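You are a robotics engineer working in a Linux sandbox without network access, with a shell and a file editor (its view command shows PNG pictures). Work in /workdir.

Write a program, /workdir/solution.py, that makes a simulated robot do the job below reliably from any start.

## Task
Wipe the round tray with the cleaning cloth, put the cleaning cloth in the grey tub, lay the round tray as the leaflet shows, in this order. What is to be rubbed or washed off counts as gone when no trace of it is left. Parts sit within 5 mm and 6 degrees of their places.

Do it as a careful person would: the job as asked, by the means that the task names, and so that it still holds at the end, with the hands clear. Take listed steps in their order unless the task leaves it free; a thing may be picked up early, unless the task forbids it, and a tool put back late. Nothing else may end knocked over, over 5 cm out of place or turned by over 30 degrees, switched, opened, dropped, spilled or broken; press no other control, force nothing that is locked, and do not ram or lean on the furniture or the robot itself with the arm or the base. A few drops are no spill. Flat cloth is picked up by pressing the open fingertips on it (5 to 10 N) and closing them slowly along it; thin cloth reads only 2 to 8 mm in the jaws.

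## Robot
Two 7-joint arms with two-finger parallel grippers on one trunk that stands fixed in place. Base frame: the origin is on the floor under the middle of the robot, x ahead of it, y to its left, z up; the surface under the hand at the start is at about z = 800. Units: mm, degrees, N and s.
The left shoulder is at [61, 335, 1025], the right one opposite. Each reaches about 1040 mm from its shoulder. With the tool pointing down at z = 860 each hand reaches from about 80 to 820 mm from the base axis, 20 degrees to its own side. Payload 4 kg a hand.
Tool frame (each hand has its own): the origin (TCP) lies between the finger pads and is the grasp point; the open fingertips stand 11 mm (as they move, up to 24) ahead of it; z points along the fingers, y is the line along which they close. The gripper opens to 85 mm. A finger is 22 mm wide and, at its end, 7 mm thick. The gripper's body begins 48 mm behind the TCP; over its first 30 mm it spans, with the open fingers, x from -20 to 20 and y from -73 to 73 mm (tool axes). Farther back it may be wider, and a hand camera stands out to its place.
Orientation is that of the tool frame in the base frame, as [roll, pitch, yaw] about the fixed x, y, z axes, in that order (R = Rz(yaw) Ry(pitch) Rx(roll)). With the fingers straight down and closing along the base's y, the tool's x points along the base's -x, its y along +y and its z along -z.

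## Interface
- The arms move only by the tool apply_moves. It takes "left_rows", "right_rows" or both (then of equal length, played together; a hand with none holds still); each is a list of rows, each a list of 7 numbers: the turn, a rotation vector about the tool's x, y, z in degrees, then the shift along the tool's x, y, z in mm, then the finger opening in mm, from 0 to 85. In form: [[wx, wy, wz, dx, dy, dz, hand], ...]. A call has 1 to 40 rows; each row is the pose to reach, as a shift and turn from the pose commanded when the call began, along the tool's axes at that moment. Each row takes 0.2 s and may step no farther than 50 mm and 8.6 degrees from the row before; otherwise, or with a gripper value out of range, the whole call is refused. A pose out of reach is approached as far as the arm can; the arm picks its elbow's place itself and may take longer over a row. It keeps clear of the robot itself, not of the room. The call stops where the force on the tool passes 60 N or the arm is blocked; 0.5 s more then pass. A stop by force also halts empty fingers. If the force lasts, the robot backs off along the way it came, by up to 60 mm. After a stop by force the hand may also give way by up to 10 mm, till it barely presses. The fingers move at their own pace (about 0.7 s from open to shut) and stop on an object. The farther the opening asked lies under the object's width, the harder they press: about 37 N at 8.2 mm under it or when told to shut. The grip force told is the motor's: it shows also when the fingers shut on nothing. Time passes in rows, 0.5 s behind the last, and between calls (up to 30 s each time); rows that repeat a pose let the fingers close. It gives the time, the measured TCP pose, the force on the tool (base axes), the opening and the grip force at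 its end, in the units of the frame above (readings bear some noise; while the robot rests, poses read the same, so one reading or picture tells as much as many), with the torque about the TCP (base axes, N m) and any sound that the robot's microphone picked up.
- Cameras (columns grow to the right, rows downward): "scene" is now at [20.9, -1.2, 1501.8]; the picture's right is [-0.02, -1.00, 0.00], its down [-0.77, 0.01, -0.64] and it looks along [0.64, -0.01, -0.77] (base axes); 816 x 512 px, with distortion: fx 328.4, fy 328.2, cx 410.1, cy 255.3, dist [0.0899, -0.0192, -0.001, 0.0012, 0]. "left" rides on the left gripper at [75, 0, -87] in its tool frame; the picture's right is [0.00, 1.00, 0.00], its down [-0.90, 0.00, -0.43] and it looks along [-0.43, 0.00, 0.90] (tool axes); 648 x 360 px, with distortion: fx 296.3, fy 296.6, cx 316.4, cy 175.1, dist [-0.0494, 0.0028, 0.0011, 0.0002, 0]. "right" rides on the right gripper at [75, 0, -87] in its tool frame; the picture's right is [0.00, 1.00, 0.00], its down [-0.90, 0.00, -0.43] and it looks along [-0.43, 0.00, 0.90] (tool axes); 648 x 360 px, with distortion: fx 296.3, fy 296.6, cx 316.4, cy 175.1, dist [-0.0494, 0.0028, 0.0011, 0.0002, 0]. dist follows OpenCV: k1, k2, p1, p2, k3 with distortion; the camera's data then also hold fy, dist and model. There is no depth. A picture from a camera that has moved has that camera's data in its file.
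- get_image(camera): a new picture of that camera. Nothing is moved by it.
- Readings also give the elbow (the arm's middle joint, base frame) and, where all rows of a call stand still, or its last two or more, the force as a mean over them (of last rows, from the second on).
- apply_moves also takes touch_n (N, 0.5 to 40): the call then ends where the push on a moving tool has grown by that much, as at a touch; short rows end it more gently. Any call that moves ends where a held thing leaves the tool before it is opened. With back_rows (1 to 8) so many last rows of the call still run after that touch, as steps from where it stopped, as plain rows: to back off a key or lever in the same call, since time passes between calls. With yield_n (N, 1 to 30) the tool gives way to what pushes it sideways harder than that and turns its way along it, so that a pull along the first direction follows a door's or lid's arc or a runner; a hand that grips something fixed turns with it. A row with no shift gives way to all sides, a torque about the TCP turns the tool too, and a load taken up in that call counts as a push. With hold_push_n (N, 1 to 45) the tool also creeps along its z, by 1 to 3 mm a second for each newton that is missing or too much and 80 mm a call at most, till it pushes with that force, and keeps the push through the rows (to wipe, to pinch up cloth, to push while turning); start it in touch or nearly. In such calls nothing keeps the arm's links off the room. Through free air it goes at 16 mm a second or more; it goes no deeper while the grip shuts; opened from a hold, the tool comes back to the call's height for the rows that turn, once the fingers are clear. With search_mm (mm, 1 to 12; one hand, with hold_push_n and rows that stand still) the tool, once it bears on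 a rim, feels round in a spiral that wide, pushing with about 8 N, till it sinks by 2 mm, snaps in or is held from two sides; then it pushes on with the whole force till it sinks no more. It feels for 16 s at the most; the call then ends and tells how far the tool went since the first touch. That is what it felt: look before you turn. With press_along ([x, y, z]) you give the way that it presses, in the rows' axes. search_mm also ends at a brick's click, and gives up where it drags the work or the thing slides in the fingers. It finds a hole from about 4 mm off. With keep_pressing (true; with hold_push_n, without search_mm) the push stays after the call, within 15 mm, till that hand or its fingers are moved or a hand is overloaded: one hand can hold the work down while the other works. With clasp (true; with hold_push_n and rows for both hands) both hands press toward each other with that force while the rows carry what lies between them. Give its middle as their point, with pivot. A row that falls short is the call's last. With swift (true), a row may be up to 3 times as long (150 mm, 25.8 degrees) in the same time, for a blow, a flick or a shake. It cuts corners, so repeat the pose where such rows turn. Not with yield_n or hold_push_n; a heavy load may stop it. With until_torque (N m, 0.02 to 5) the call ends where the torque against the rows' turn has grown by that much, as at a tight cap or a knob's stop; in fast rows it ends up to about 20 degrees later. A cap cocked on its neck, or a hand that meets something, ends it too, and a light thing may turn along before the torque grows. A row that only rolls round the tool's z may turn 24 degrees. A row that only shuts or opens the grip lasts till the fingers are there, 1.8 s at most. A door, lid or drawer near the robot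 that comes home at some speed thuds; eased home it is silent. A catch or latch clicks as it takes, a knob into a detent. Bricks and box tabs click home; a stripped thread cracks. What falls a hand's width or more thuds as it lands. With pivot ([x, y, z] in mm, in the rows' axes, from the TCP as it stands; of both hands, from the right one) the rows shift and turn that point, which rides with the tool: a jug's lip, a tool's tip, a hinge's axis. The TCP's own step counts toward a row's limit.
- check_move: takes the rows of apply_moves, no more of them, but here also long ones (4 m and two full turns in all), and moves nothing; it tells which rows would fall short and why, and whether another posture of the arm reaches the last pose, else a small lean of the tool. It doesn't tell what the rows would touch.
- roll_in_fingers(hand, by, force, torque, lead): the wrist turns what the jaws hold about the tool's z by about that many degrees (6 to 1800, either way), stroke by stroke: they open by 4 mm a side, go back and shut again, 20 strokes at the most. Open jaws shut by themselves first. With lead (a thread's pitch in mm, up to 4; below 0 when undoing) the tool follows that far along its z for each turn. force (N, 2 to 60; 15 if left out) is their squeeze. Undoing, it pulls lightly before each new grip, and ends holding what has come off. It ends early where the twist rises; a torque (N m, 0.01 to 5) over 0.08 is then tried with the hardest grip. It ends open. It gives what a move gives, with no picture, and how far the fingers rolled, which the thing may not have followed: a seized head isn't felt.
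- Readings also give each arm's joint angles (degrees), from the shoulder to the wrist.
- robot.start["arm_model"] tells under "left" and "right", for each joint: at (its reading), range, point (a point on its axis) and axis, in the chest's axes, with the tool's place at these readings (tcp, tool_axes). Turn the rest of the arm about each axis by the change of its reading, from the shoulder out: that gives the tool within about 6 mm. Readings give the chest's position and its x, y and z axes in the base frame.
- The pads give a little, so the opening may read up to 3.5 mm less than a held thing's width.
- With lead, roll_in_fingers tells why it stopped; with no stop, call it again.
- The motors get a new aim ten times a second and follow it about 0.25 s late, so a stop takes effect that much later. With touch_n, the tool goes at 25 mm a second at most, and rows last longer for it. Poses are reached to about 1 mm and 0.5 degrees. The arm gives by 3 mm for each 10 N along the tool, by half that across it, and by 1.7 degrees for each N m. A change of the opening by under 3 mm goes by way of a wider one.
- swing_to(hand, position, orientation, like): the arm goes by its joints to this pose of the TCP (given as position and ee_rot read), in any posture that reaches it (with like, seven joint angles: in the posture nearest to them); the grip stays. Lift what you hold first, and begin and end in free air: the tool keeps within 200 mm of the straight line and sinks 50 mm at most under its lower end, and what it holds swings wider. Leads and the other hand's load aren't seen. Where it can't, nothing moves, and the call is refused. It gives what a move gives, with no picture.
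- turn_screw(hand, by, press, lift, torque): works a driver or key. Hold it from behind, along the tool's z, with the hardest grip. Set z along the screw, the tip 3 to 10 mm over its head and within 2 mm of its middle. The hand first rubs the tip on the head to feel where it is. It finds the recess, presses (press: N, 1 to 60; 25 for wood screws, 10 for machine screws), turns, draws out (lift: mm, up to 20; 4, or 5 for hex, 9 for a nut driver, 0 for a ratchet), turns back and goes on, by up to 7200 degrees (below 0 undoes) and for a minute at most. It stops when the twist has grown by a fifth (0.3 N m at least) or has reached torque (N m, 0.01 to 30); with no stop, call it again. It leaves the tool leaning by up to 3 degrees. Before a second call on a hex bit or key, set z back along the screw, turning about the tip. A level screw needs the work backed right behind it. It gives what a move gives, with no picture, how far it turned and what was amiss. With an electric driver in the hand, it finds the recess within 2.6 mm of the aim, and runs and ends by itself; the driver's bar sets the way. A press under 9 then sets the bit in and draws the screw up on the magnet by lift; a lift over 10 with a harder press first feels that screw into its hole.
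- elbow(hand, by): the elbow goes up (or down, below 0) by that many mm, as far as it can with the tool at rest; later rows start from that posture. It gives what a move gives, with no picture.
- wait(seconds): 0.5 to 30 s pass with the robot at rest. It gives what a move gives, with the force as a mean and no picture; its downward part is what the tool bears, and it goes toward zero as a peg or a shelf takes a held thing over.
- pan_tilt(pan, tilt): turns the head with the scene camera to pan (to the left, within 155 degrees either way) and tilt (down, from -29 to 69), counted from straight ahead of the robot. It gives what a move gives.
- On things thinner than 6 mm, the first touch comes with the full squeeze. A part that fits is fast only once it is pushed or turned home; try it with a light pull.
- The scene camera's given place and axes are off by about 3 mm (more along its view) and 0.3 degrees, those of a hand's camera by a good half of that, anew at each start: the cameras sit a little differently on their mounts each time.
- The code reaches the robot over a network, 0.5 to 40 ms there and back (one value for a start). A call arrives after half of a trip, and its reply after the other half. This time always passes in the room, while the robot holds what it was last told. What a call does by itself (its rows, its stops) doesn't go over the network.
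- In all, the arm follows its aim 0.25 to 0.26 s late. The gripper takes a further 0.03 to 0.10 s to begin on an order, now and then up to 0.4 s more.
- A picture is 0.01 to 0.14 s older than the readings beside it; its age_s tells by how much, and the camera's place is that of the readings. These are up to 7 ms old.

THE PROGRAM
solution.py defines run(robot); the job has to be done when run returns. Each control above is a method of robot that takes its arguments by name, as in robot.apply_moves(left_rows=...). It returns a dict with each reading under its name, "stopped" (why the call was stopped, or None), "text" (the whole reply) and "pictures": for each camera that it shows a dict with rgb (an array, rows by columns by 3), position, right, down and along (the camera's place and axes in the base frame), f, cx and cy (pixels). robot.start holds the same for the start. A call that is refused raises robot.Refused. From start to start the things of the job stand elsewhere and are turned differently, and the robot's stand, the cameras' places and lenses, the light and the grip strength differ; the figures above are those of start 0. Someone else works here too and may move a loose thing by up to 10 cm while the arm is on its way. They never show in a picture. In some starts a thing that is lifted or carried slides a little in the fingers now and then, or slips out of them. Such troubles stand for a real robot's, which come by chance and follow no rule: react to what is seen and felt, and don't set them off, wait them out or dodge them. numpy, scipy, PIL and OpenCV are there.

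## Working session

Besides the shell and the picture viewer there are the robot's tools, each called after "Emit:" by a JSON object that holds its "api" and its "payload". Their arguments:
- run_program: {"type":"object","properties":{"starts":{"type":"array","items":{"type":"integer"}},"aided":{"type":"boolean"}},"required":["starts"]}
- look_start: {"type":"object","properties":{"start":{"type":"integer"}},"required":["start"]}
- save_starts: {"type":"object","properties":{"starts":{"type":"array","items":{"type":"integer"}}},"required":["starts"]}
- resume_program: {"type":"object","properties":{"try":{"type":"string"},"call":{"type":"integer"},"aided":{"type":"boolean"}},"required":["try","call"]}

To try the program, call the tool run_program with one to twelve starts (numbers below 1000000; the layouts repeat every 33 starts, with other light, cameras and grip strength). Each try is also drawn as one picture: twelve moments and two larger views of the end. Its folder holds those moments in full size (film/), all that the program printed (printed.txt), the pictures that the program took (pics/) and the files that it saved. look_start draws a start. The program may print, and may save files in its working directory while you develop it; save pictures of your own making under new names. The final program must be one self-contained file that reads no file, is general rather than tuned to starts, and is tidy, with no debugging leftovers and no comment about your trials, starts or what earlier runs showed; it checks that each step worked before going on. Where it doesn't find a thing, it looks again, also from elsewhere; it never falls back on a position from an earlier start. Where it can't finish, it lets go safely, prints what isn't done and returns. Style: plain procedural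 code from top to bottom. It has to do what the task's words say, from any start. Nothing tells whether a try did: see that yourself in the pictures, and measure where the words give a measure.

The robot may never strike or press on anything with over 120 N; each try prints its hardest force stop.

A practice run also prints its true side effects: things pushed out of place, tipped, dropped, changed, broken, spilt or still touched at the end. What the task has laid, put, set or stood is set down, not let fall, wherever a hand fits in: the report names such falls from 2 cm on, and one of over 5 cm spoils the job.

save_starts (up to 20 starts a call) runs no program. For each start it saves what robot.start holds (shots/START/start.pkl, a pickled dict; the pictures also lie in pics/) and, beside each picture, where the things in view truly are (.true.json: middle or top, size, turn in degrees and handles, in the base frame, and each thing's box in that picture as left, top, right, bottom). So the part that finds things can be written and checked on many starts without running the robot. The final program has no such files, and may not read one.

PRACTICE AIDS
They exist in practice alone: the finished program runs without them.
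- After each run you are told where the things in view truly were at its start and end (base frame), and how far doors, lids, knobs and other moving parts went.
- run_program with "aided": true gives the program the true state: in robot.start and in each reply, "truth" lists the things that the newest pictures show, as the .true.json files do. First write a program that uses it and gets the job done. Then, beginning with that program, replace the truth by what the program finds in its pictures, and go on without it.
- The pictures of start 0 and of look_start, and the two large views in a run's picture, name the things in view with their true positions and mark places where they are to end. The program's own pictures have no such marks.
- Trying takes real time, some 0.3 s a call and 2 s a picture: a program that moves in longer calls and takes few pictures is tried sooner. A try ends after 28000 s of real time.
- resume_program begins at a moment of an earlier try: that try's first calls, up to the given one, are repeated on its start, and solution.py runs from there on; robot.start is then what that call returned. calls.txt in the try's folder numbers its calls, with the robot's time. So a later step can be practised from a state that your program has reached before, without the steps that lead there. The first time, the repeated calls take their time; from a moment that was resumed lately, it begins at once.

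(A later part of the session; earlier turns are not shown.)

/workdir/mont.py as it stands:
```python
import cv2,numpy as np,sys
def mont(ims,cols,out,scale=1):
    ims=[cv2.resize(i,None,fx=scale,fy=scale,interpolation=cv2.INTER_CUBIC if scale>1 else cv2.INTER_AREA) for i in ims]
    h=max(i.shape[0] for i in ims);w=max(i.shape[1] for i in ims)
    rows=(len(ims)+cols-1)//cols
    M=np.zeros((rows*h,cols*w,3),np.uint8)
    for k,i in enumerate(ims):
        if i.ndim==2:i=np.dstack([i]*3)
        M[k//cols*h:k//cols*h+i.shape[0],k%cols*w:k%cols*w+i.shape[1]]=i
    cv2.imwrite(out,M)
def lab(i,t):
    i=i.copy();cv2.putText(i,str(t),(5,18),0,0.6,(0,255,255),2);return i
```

```bash
cd /workdir; ls -R runs/004_start24; head -c 3000 runs/004_start24/printed.txt; cat runs/004_start24/calls.txt; python3 -c "
from mont import *
import glob
f=sorted(glob.glob('runs/004_start24/pics/*right.png'));print(f)
mont([cv2.imread(x) for x in f[-4:]],2,'v/a.png',1.5)"
```

```text
runs/004_start24:
calls.txt
film
film.png
pics
printed.txt
solution.py

runs/004_start24/film:
00_0s.png
01_0s.png
02_6s.png
03_6s.png
04_6s.png
05_6s.png
06_9s.png
07_9s.png
08_9s.png
09_9s.png
10_9s.png
11_9s.png

runs/004_start24/pics:
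000_left.json
000_left.png
000_right.json
000_right.png
000_scene.json
000_scene.png
002_right.json
002_right.png
005_right.json
005_right.png
007_right.json
007_right.png
009_right.json
009_right.png
010_scene.json
010_scene.png
012_right.json
012_right.png
[{'name': 'cleaning cloth', 'centre': [686.0, -246.0, 818.0], 'corners': [[750.0, -271.0, 821.0], [728.0, -183.0, 809.0], [635.0, -163.0, 807.0], [647.0, -341.0, 814.0]], 'top_z': 835.0}, {'name': 'round tray', 'centre': [692.0, -245.0, 815.0], 'size': [302.0, 302.0, 30.0], 'yaw': -90.0, 'tilt': 0, 'foot_top_z': [800.0, 830.0]}, {'name': 'cloth tub', 'top': [397.0, -301.0, 804.0], 'size': [204.0, 144.0], 'yaw': -94.0}, {'name': 'coaster', 'centre': [339.0, -20.0, 810.0], 'size': [63.0, 63.0, 12.0], 'yaw': -90.0, 'tilt': 0, 'foot_top_z': [804.0, 815.0]}, {'name': 'tooth beaker', 'centre': [455.0, -124.0, 848.0], 'size': [58.0, 57.0, 88.0], 'yaw': 39.0, 'tilt': 0, 'foot_top_z': [804.0, 892.0]}, {'name': 'coaster', 'centre': [339.0, -110.0, 810.0], 'size': [63.0, 63.0, 12.0], 'yaw': -90.0, 'tilt': 0, 'foot_top_z': [804.0, 815.0]}, {'name': 'tooth beaker', 'centre': [515.0, 72.0, 844.0], 'size': [58.0, 57.0, 88.0], 'yaw': 149.0, 'tilt': 0, 'foot_top_z': [800.0, 888.0]}, {'name': 'oblong soap dish', 'centre': [339.0, 155.0, 810.0], 'size': [80.0, 56.0, 13.0], 'yaw': -90.0, 'tilt': 0, 'foot_top_z': [804.0, 817.0]}, {'name': 'wrapped soap', 'centre': [339.0, 63.0, 815.0], 'size': [60.0, 40.0, 22.0], 'yaw': -90.0, 'tilt': 0, 'foot_top_z': [804.0, 826.0]}, {'name': 'cotton pad jar', 'centre': [366.0, 296.0, 830.0], 'size': [54.0, 54.0, 60.0], 'yaw': -16.0, 'tilt': 0, 'foot_top_z': [800.0, 860.0]}, {'name': 'jar lid', 'centre': [530.0, -30.0, 815.0], 'size': [54.0, 54.0, 31.0], 'yaw': -175.0, 'tilt': 0, 'foot_top_z': [800.0, 831.0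]}, {'name': 'grey tub', 'centre': [397.0, -301.0, 827.0], 'size': [210.0, 150.0, 55.0], 'yaw': -94.0, 'tilt': 0, 'foot_top_z': [800.0, 855.0]}, {'name': 'steel service tray', 'centre': [385.0, 25.0, 807.0], 'size': [370.0, 200.0, 14.0], 'yaw': -90.0, 'tilt': 0, 'foot_top_z': [800.0, 814.0]}]
time_s: 4.2
left_position: [540.6, 54.4, 1068.3]
left_ee_rot: [-180.0, 0.0, -180.0]
left_ft_force: [0.2, -0.4, 0.0]
left_torque: [0.02, 0.05, 0.03]
left_width: 85.4
left_finger_force: 0.1
left_joint angles: [21.0, 36.2, -19.6, 53.4, 11.4, 92.0, 143.4]
left_elbow: [292.0, 245.6, 1365.6]
right_position: [541.7, -245.6, 1050.0]
right_ee_rot: [180.0, 44.9, 179.9]
right_ft_force: [0.1, 0.0, -0.2]
right_torque: [0.0, 0.0, 0.0]
right_width: 85.3
right_finger_force: 0.0
right_joint angles: [-1.2, 2.9, -19.5, 121.3, 48.5, 18.3, 120.3]
right_elbow: [80.6, -332.3, 1445.4]
chest position: [-0.1, -0.0, 1024.9]
chest axes: [[1.0, 0.0, 0.0], [0.0, 1.0, 0.0], [0.0, 0.0, 1.0]]
head pan, tilt: [-1.1, 52.4]
time_s: 6.0
left_position: [540.7, 54.5, 1068.4]
left_ee_rot: [-180.0, 0.0, -180.0]
left_ft_force: [0.3, -0.1, 0.4]
left_torque: [0.04, -0.05, -0.01]
left_width: 85.4
left_finger_force: 0.1
left_joint angles: [21.0, 36.2, -19.6, 53.4, 11.4, 92.0, 143.4]
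left_elbow: [292.0, 245.6, 1365.6]
right_position: [691.8, -245.5, 1049.4]
right_ee_rot: [-179.9, 45.0, -180.0]
right_ft_force: [0.4, -0.8, 0.4]
right_torque: [0.02, -0.04, 0.0]
right_width: 85.3
right_finger1 4.2 s swing_to
2 4.2 s get_image
3 6.0 s swing_to
4 6.0 s get_image
5 7.4 s swing_to
6 7.4 s get_image
7 8.7 s swing_to
8 8.7 s get_image
9 8.8 s get_image
10 8.8 s get_image
['runs/004_start24/pics/000_right.png', 'runs/004_start24/pics/002_right.png', 'runs/004_start24/pics/005_right.png', 'runs/004_start24/pics/007_right.png', 'runs/004_start24/pics/009_right.png', 'runs/004_start24/pics/012_right.png']
```

View /workdir/v/a.png

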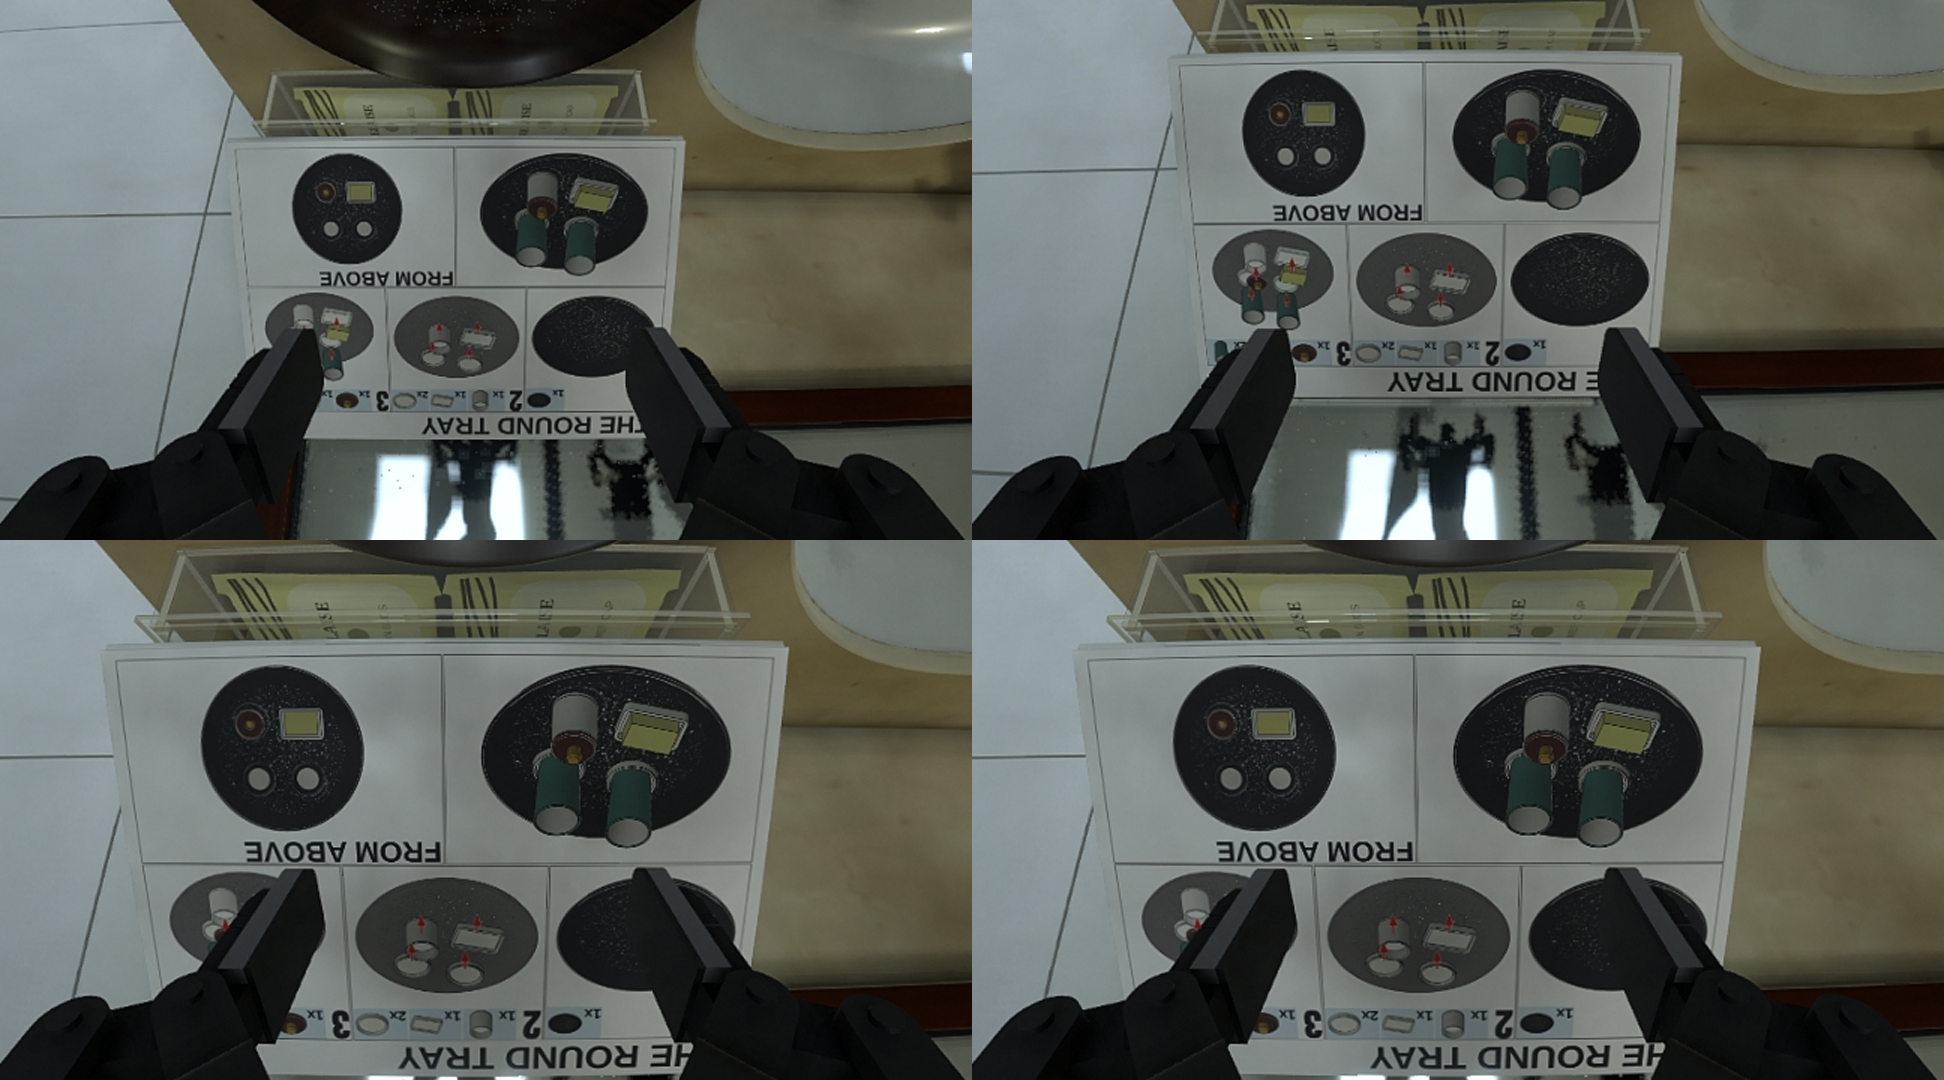

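View /workdir/runs/004_start24/film.png

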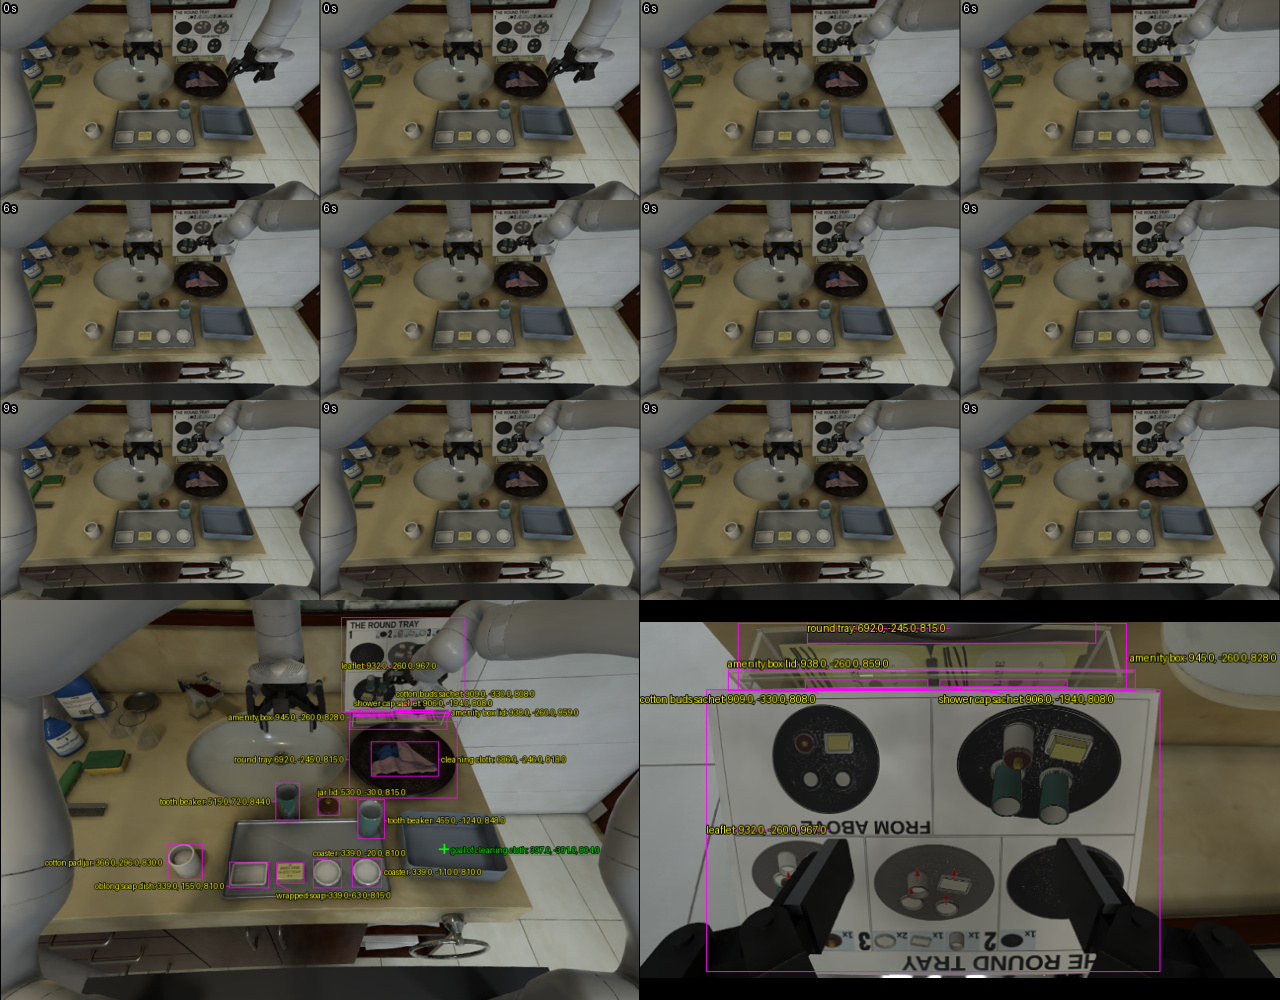

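```bash
cd /workdir; cat > cam.py <<'E'
import numpy as np, cv2, json, pickle
def load(path):
    c=json.load(open(path.replace('.png','.json')))
    for k in ('position','right','down','along','dist'): c[k]=np.array(c[k],float)
    c['rgb']=cv2.imread(path)[:,:,::-1].copy()
    return c
def axes(c):
    M=np.array([c['right'],c['down'],c['along']],float)
    u,_,v=np.linalg.svd(M); return u@v
def project(c,P):
    P=np.asarray(P,float); q=(P-c['position'])@axes(c).T
    z=np.maximum(q[...,2],1e-3);x=q[...,0]/z;y=q[...,1]/z
    k1,k2,p1,p2,k3=c['dist'];r2=np.minimum(x*x+y*y,4);s=1+k1*r2+k2*r2*r2+k3*r2**3
    return np.stack([c['f']*(x*s+2*p1*x*y+p2*(r2+2*x*x))+c['cx'],c['fy']*(y*s+p1*(r2+2*y*y)+2*p2*x*y)+c['cy']],-1)
def rays(c,uv):
    uv=np.asarray(uv,float);K=np.array([[c['f'],0,c['cx']],[0,c['fy'],c['cy']],[0,0,1]])
    n=cv2.undistortPointsIter(uv.reshape(-1,1,2),K,np.array(c['dist'],float),None,None,(3,30,1e-6)).reshape(-1,2)
    d=np.c_[n,np.ones(len(n))]@axes(c)
    return (d/np.linalg.norm(d,axis=1,keepdims=True)).reshape(uv.shape[:-1]+(3,))
def on_z(c,uv,z):
    d=rays(c,uv);return c['position']+d*((z-c['position'][2])/d[...,2:3])
def tri(obs):
    A=np.zeros((3,3));b=np.zeros(3)
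    for c,uv in obs:
        d=rays(c,uv);M=np.eye(3)-np.outer(d,d);A+=M;b+=M@c['position']
    return np.linalg.solve(A,b)
def rect(c,o,ex,ey,w,h,res,interp=cv2.INTER_CUBIC):
    u,v=np.meshgrid((np.arange(int(w/res))+.5)*res-w/2,(np.arange(int(h/res))+.5)*res-h/2)
    P=np.asarray(o,float)+u[...,None]*np.array(ex)+v[...,None]*np.array(ey)
    m=project(c,P).astype(np.float32)
    return cv2.remap(c['rgb'],m[...,0],m[...,1],interp)
E
python3 -c "
from cam import *
c=[load(f'runs/004_start24/pics/{n}_right.png') for n in ('005','007','009')]
for pts in ([(229,139),(1170-972,57),(103,649-540)],[(685,139),(1682-972,55),(788,648-540)],[(455,287),(1423-972,222),(446,863-540)],[(455,149),(1423-972,63),(443,656-540)],[(347,208),(1303-972,133),(282,747-540)]):
    print(tri([(a,np.array(p)/1.5) for a,p in zip(c,pts)]))
"
```

```text
[ 849.78993595 -426.8720924   866.59102777]
[849.6461806  -91.28686947 865.75020758]
[ 905.6358859  -260.2146093   961.07255907]
[ 848.4043149  -259.64938825  875.97055463]
[ 877.40798362 -341.45169325  908.1841235 ]
```

```bash
cd /workdir; cat > solution.py <<'E'
import numpy as np, cv2, pickle
from scipy.spatial.transform import Rotation as Rot
def run(robot):
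    st=robot.start
    def swing(h,p,R):
        try:
            r=robot.swing_to(hand=h,position=list(map(float,p)),orientation=list(Rot.from_matrix(R).as_euler('xyz',degrees=True)))
            print(r[h+'_position'],r[h+'_joint angles'],r['stopped'])
        except robot.Refused as e: print('REF',e)
    T={t['name']:t for t in st['truth']}
    c=np.array(T['round tray']['centre'])
    def ori(pitch):
        a=np.radians(pitch)
        z=np.array([np.sin(a),0,-np.cos(a)])
        y=np.array([0,1.,0])
        return np.column_stack([np.cross(y,z),y,z])
    def look(p,pitch):
        R=ori(pitch)
        swing('right',np.array(p)-R@[75,0,-87],R)
        robot.get_image(camera='right')
    n=np.array([-0.83,0,0.56]);up=np.array([0.56,0,0.83])
    o=np.array([c[0]+185,c[1]-96,908])
    look([c[0]-90,c[1],1100],0)
    look([c[0]-110,c[1],1020],0)
    look(o+n*220+[0,80,0]+up*50,31)
    for d in ([0,0,0],[0,12.3,1.5],[0,-9.6,4],[0,20,6]):
        look(o+n*150+d,31)
    look(o+n*155+[0,165,0],31)
    look(o+n*160+up*100+[0,-10,0],31)
    look(o+n*160+up*100+[0,90,0],31)
    look(o+n*220+[0,80,0]+up*50,31)
E
```

```text
(no output)
```

Emit:
{"api": "run_program", "payload": {"starts": [24,0], "aided": true}}

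```text
start 24: the program ran to its end; ended at 15 s after 22 calls; force stops 0; side effects: none; picture: runs/005_start24/film.png
truly, at the start (base frame, mm): cleaning cloth middle [686.0, -246.0, 818.0]; round tray middle [692.0, -245.0, 815.0], turned -90.0 degrees; cloth tub top [397.0, -301.0, 804.0], turned -94.0 degrees; coaster middle [339.0, -20.0, 810.0], turned -90.0 degrees; tooth beaker middle [455.0, -124.0, 848.0], turned 39.0 degrees; coaster middle [339.0, -110.0, 810.0], turned -90.0 degrees; tooth beaker middle [515.0, 72.0, 844.0], turned 149.0 degrees; oblong soap dish middle [339.0, 155.0, 810.0], turned -90.0 degrees; wrapped soap middle [339.0, 63.0, 815.0], turned -90.0 degrees; cotton pad jar middle [366.0, 296.0, 830.0], turned -16.0 degrees; jar lid middle [530.0, -30.0, 815.0], turned -175.0 degrees; grey tub middle [397.0, -301.0, 827.0], turned -94.0 degrees; steel service tray middle [385.0, 25.0, 807.0], turned -90.0 degrees
truly, at the end (base frame, mm): cleaning cloth middle [686.0, -246.0, 818.0]; round tray middle [692.0, -245.0, 815.0], turned -90.0 degrees; cloth tub top [397.0, -301.0, 804.0], turned -94.0 degrees; coaster middle [339.0, -20.0, 810.0], turned -90.0 degrees; tooth beaker middle [455.0, -124.0, 848.0], turned 39.0 degrees; coaster middle [339.0, -110.0, 810.0], turned -90.0 degrees; tooth beaker middle [515.0, 72.0, 844.0], turned 149.0 degrees; oblong soap dish middle [339.0, 155.0, 810.0], turned -90.0 degrees; wrapped soap middle [339.0, 63.0, 815.0], turned -90.0 degrees; cotton pad jar middle [366.0, 296.0, 830.0], turned -16.0 degrees; jar lid middle [530.0, -30.0, 815.0], turned -175.0 degrees; leaflet middle [932.0, -260.0, 967.0], turned -90.0 degrees; amenity box lid middle [938.0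, -260.0, 859.0], turned to -0.0 degrees (shut 0.0, open 100.0); amenity box middle [945.0, -260.0, 828.0], turned -90.0 degrees; shower cap sachet middle [906.0, -194.0, 808.0]; cotton buds sachet middle [909.0, -330.0, 808.0]
truly, parts that move: amenity box lid turns from 0 (shut) to 100 (open) degrees: -0 at the start, -0 to -0 on the way, -0 at the end
[677.1, -244.9, 1013.2] [-7.2, 55.4, -57.4, 39.1, 44.7, 99.3, 154.7] None
[656.2, -245.3, 932.9] [-12.7, 55.1, -54.7, 58.1, 42.3, 84.2, 148.5] None
[831.5, -260.0, 1036.6] [-11.1, 55.1, -58.0, 45.6, 58.6, 67.4, 151.5] None
[861.4, -340.5, 955.7] [-19.0, 63.6, -62.2, 47.1, 64.7, 61.1, 155.5] None
[861.6, -328.2, 957.8] [-17.7, 63.3, -61.7, 46.8, 64.7, 61.5, 154.5] None
[861.5, -350.4, 960.1] [-19.7, 63.3, -62.2, 46.6, 63.8, 61.4, 156.9] None
[861.6, -321.1, 961.5] [-16.8, 62.9, -61.0, 46.4, 63.9, 61.7, 154.3] None
[857.5, -176.6, 958.5] [-1.2, 63.3, -55.2, 41.4, 64.5, 64.0, 144.4] None
REF it found no way there; nothing moved
REF it found no way there; nothing moved
[831.5, -261.1, 1037.3] [-12.4, 57.2, -65.1, 45.6, 65.1, 70.0, 150.0] None

start 0: the program ran to its end; ended at 10 s after 22 calls; force stops 0; side effects: none; picture: runs/005_start0/film.png
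truly, at the start (base frame, mm): cleaning cloth middle [736.0, -196.0, 818.0]; round tray middle [742.0, -195.0, 815.0], turned -90.0 degrees; cloth tub top [495.0, -261.0, 804.0], turned -89.0 degrees; coaster middle [389.0, 30.0, 810.0], turned -90.0 degrees; tooth beaker middle [481.0, 30.0, 848.0], turned -90.0 degrees; coaster middle [389.0, -60.0, 810.0], turned -90.0 degrees; tooth beaker middle [481.0, -60.0, 848.0], turned -90.0 degrees; oblong soap dish middle [571.0, 145.0, 806.0], turned 77.0 degrees; wrapped soap middle [389.0, 113.0, 815.0], turned -90.0 degrees; cotton pad jar middle [571.0, 325.0, 830.0], turned -92.0 degrees; jar lid middle [481.0, 154.0, 819.0], turned 119.0 degrees; steel service tray middle [435.0, 75.0, 807.0], turned -90.0 degrees; grey tub middle [495.0, -261.0, 827.0], turned -89.0 degrees
truly, at the end (base frame, mm): cleaning cloth middle [736.0, -196.0, 818.0]; round tray middle [742.0, -195.0, 815.0], turned -90.0 degrees; cloth tub top [495.0, -261.0, 804.0], turned -89.0 degrees; coaster middle [389.0, 30.0, 810.0], turned -90.0 degrees; tooth beaker middle [481.0, 30.0, 848.0], turned -90.0 degrees; coaster middle [389.0, -60.0, 810.0], turned -90.0 degrees; tooth beaker middle [481.0, -60.0, 848.0], turned -90.0 degrees; oblong soap dish middle [571.0, 145.0, 806.0], turned 77.0 degrees; wrapped soap middle [389.0, 113.0, 815.0], turned -90.0 degrees; cotton pad jar middle [571.0, 325.0, 830.0], turned -92.0 degrees; jar lid middle [481.0, 154.0, 819.0], turned 119.0 degrees; leaflet middle [983.0, -229.0, 967.0], turned -90.0 degrees; amenity box lid middle [989.0, -229.0, 859.0], turned to -0.0 degrees (shut 0.0, open 100.0); amenity box middle [997.0, -229.0, 828.0], turned -90.0 degrees; shower cap sachet middle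 [955.0, -144.0, 807.0]; cotton buds sachet middle [959.0, -280.0, 808.0]
truly, parts that move: amenity box lid turns from 0 (shut) to 100 (open) degrees: -0 at the start, -0 to -0 on the way, -0 at the end
REF it found no way there; nothing moved
[707.5, -194.8, 933.5] [-0.4, 62.5, -51.0, 35.9, 43.5, 92.9, 153.2] None
[881.1, -211.2, 1036.7] [4.6, 64.4, -54.2, 15.7, 58.9, 76.3, 162.2] None
[911.8, -290.6, 956.3] [-4.7, 70.4, -60.8, 21.7, 64.0, 68.1, 164.6] None
[911.5, -279.3, 958.7] [-3.4, 70.3, -60.2, 20.9, 64.0, 68.5, 164.0] None
[911.5, -300.8, 959.9] [-5.5, 70.1, -60.5, 21.5, 63.2, 68.3, 165.7] None
[911.4, -270.8, 961.7] [-2.1, 70.3, -59.3, 19.4, 63.2, 69.2, 164.3] None
REF it found no way there; nothing moved
REF it found no way there; nothing moved
REF it found no way there; nothing moved
[881.2, -211.7, 1037.2] [4.3, 64.6, -57.4, 16.0, 62.2, 76.6, 161.8] None
```

```bash
cd /workdir; python3 -c "
from mont import *
import glob
f=sorted(glob.glob('runs/005_start24/pics/*right.png'));print(f)
mont([cv2.imread(f[i])[::-1,::-1] for i in (1,2,3,4,8,11)],2,'v/a.png',1.5)
f=sorted(glob.glob('runs/005_start0/pics/*right.png'));print(f)
mont([cv2.imread(f[i])[::-1,::-1] for i in (2,3,4,5)],2,'v/b.png',1.5)"
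```

```text
['runs/005_start24/pics/000_right.png', 'runs/005_start24/pics/002_right.png', 'runs/005_start24/pics/004_right.png', 'runs/005_start24/pics/007_right.png', 'runs/005_start24/pics/009_right.png', 'runs/005_start24/pics/011_right.png', 'runs/005_start24/pics/013_right.png', 'runs/005_start24/pics/015_right.png', 'runs/005_start24/pics/018_right.png', 'runs/005_start24/pics/020_right.png', 'runs/005_start24/pics/022_right.png', 'runs/005_start24/pics/024_right.png']
['runs/005_start0/pics/000_right.png', 'runs/005_start0/pics/002_right.png', 'runs/005_start0/pics/004_right.png', 'runs/005_start0/pics/006_right.png', 'runs/005_start0/pics/009_right.png', 'runs/005_start0/pics/011_right.png', 'runs/005_start0/pics/013_right.png', 'runs/005_start0/pics/015_right.png', 'runs/005_start0/pics/017_right.png', 'runs/005_start0/pics/019_right.png', 'runs/005_start0/pics/021_right.png', 'runs/005_start0/pics/023_right.png']
```

View /workdir/v/a.png

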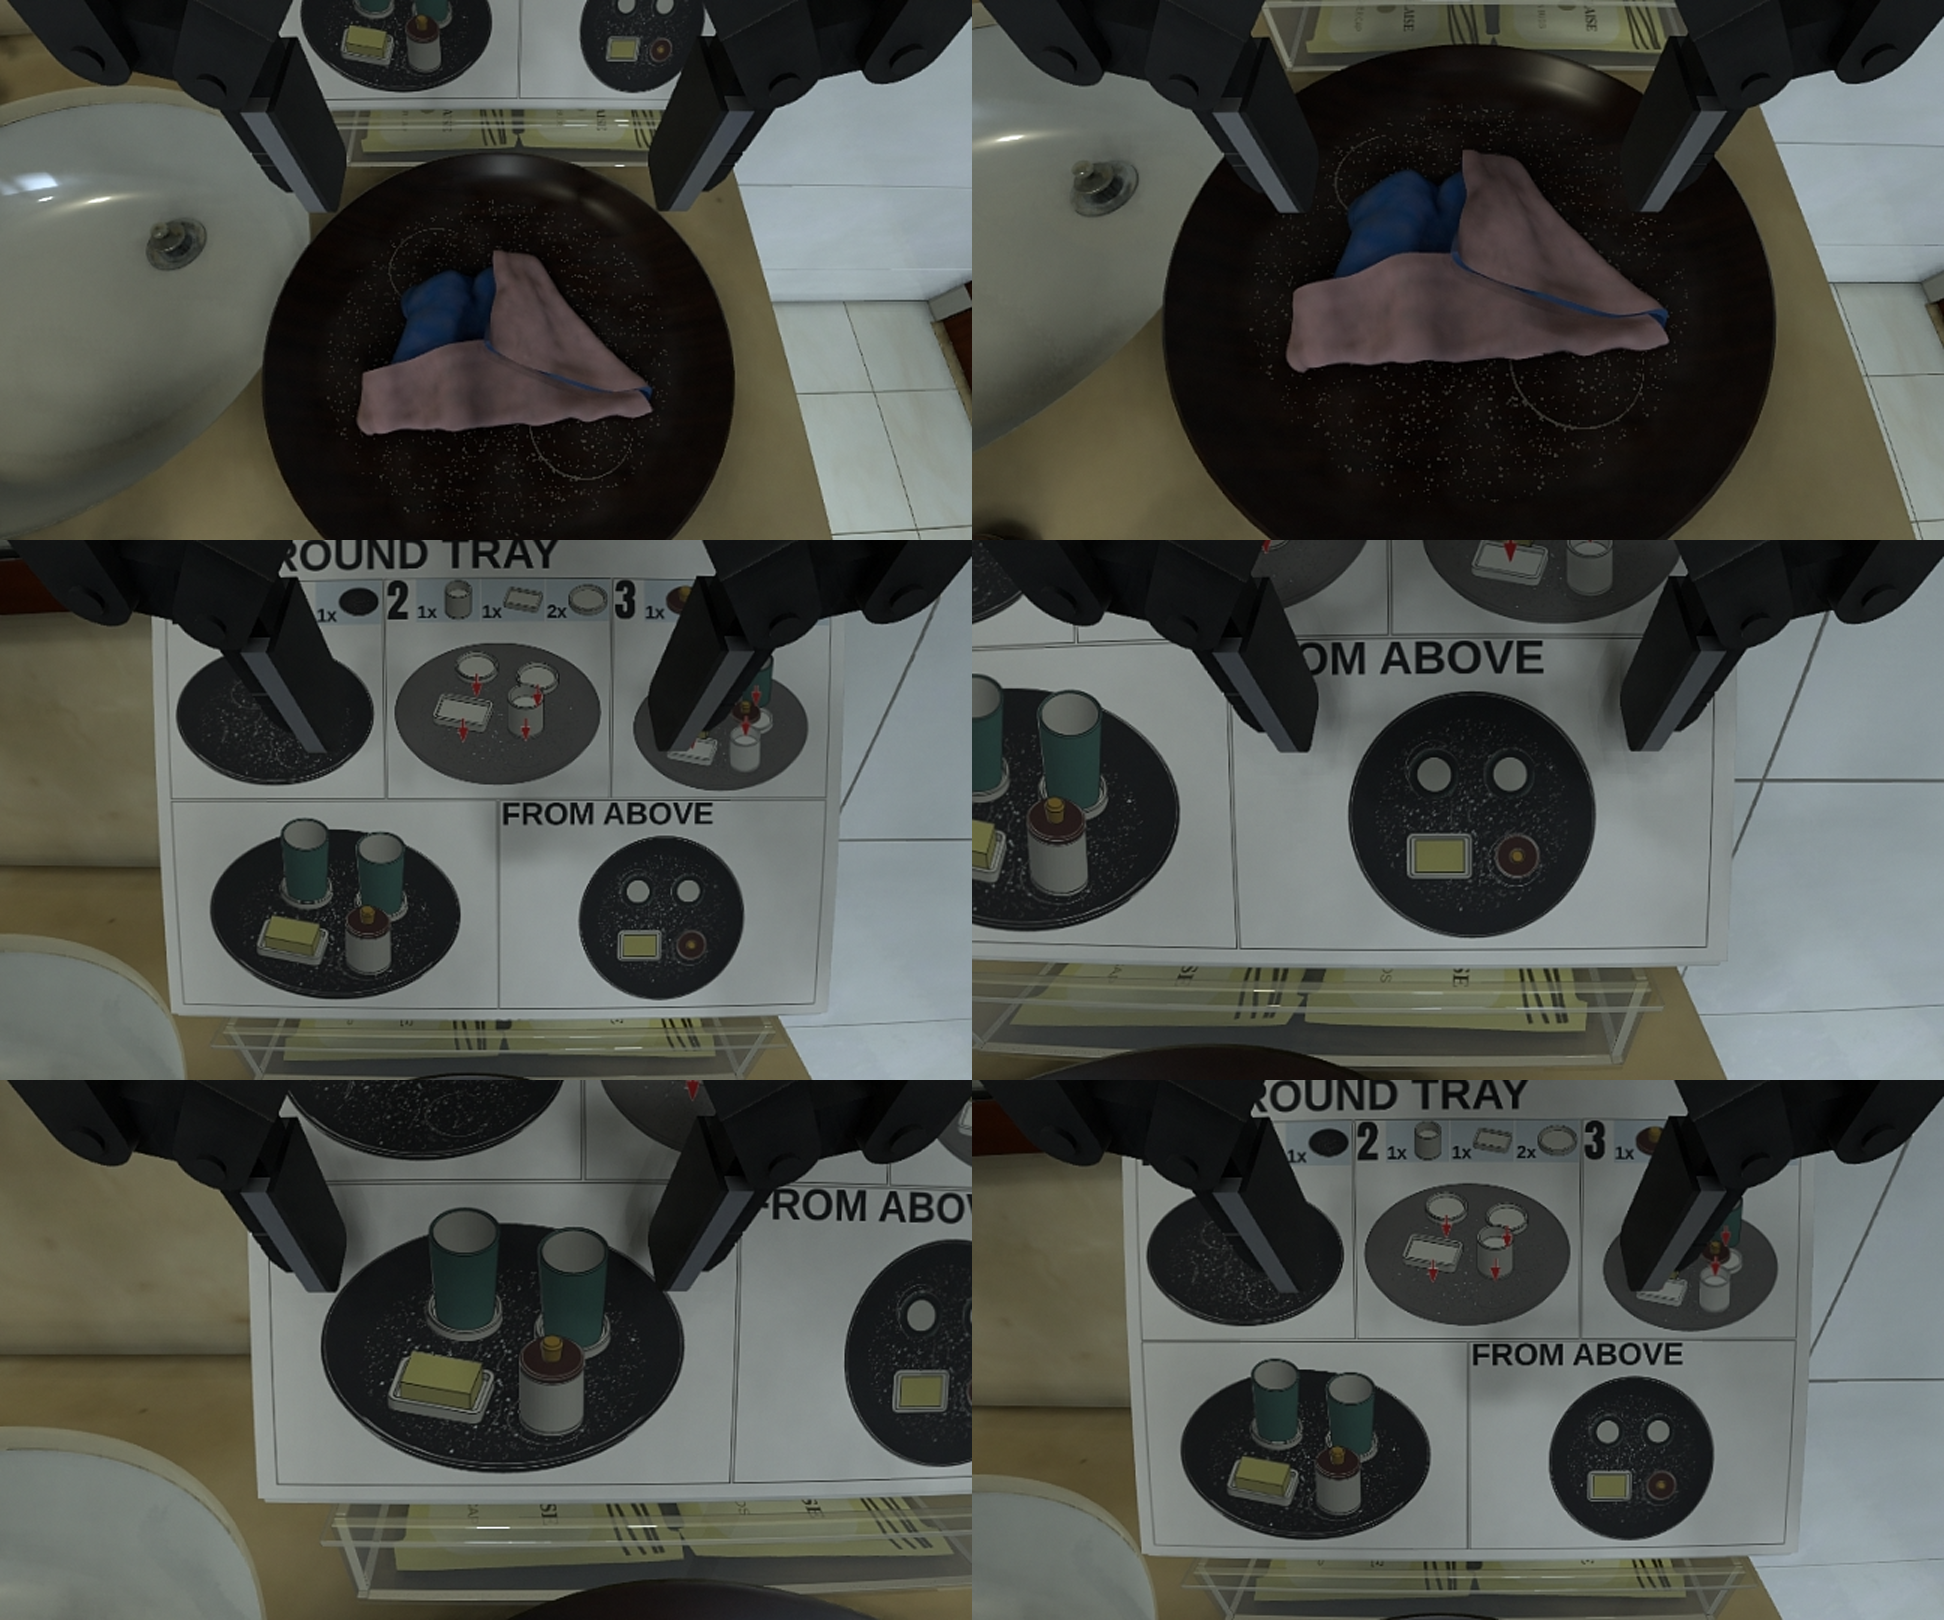

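View /workdir/v/b.png

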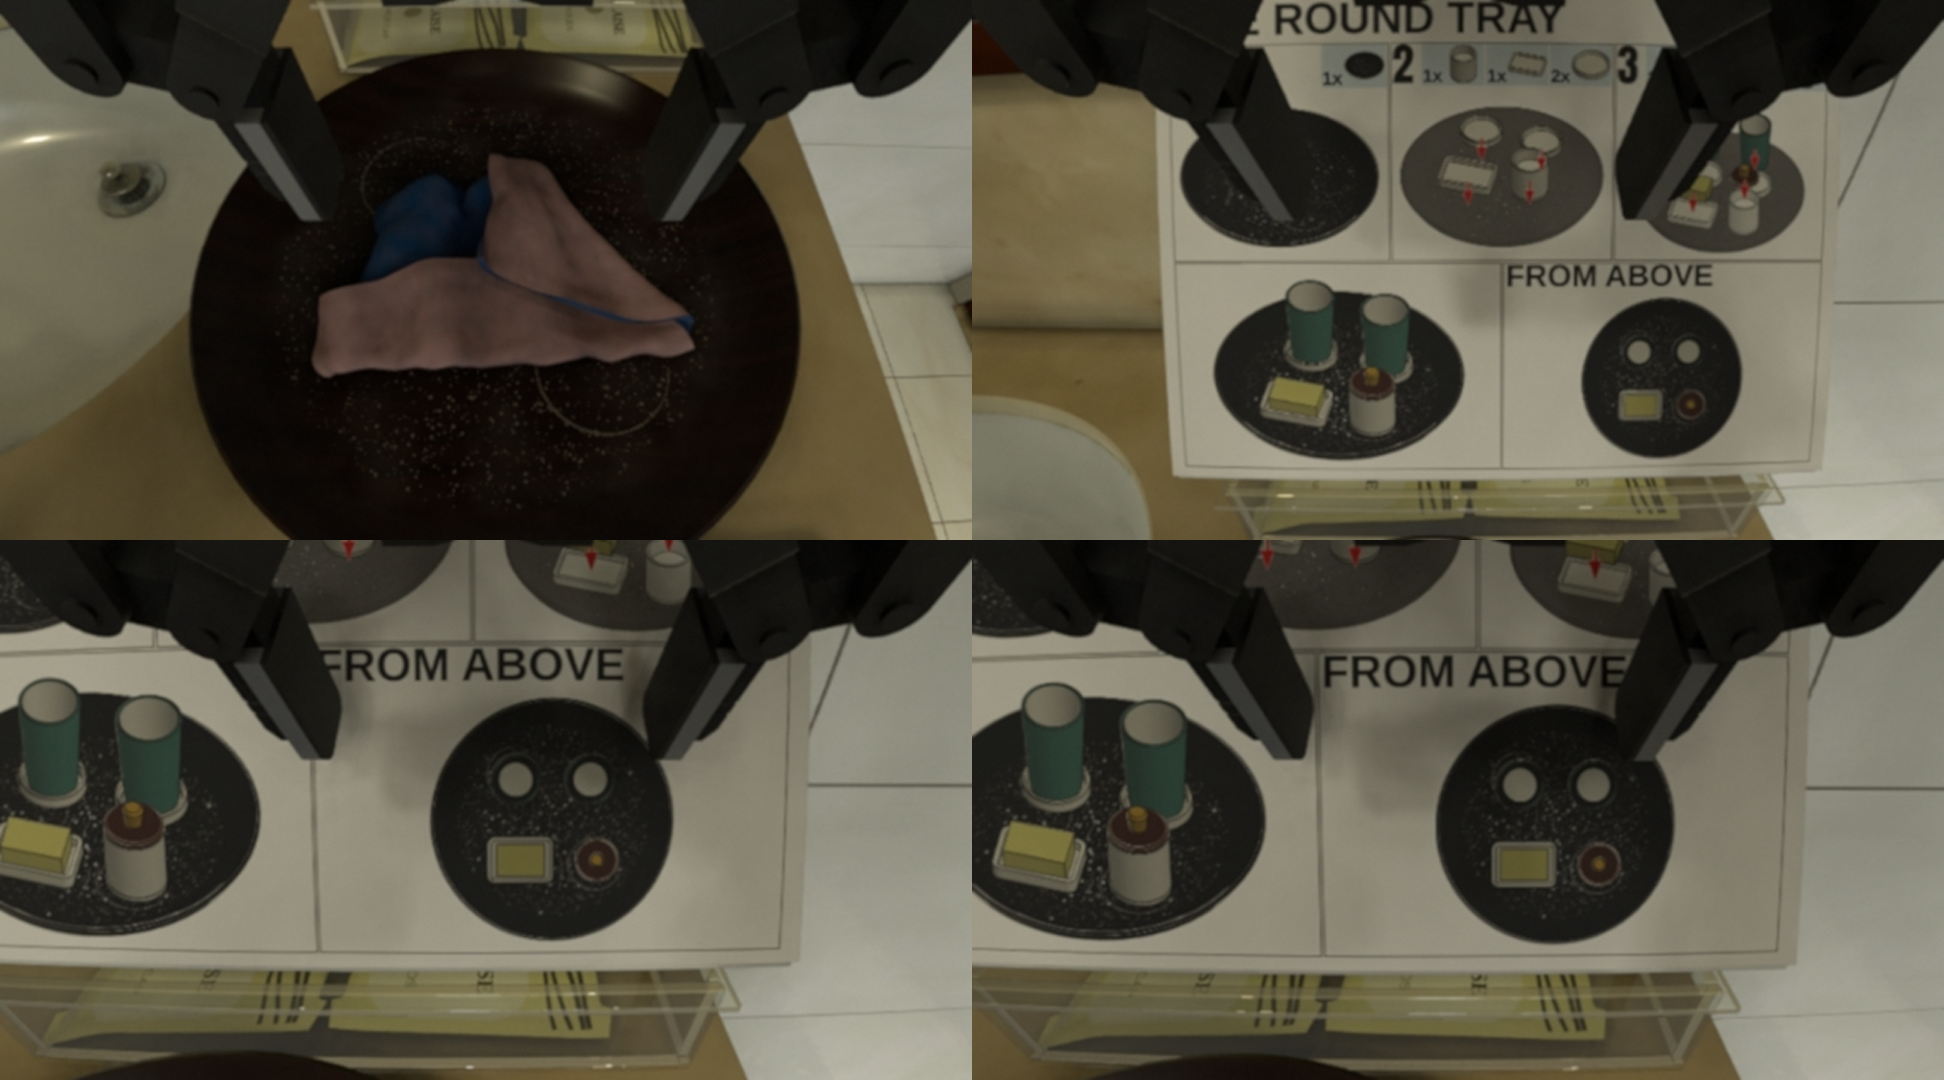

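```bash
cd /workdir; cat > leaf.py <<'E'
from cam import *
from scipy.optimize import least_squares, minimize
cs=[load(f'runs/005_start24/pics/{n}_right.png') for n in ('009','011','013','015','007','018')]
def planeimg(c,p,res=0.1,w=110):
    a=np.radians(p[1]);b=np.radians(p[2])
    up=np.array([np.sin(a),0,np.cos(a)]);ex=np.array([np.sin(b),-np.cos(b),0]);ex-=up*(ex@up);ex/=np.linalg.norm(ex)
    n=np.cross(ex,up)
    return rect(c,np.array([877.4,-341.4,908.2])+n*p[0],ex,-up,w,w,res)
def cost(p):
    I=[cv2.GaussianBlur(planeimg(c,p,0.4,84).mean(2),(0,0),1) for c in cs[:5]]
    I=[(i-i.mean())/i.std() for i in I]
    m=np.mean(I,0);return sum(((i-m)**2).mean() for i in I)
r=minimize(cost,[0,34,0],method='Nelder-Mead',options=dict(initial_simplex=[[0,34,0],[2,34,0],[0,36,0],[0,34,2]]));print(r.x,r.fun)
I=[planeimg(c,r.x).astype(np.float32) for c in cs[:4]]
A=[I[0]]
for i in I[1:]:
    W=np.eye(2,3,dtype=np.float32)
    m=np.zeros(i.shape[:2],np.uint8);cv2.circle(m,(550,550),430,1,-1)
    _,W=cv2.findTransformECC(I[0].mean(2),i.mean(2),W,cv2.MOTION_AFFINE,(3,100,1e-6),m,5);print(W)
    A.append(cv2.warpAffine(i,W,i.shape[:2],flags=cv2.INTER_CUBIC|cv2.WARP_INVERSE_MAP))
M=np.mean(A,0);np.save('v/plan.npy',M)
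cv2.imwrite('v/a.png',np.clip((M/255)**0.7*300,0,255)[:,:,::-1].astype(np.uint8))
E
python3 leaf.py
```

```text
[ 1.54919889 31.39591944  0.78200915] 0.14876026781387908
[[ 9.9954063e-01 -1.8505572e-03 -2.0171211e+00]
 [ 9.6893968e-04  9.9910128e-01 -5.9813762e-01]]
[[9.9740386e-01 1.5901333e-03 2.3670614e-01]
 [3.4009112e-04 9.9777800e-01 2.2369025e+00]]
[[ 9.9985850e-01 -1.0598947e-03 -5.1455421e+00]
 [-8.3998364e-04  9.9905992e-01  4.0039706e-01]]
```

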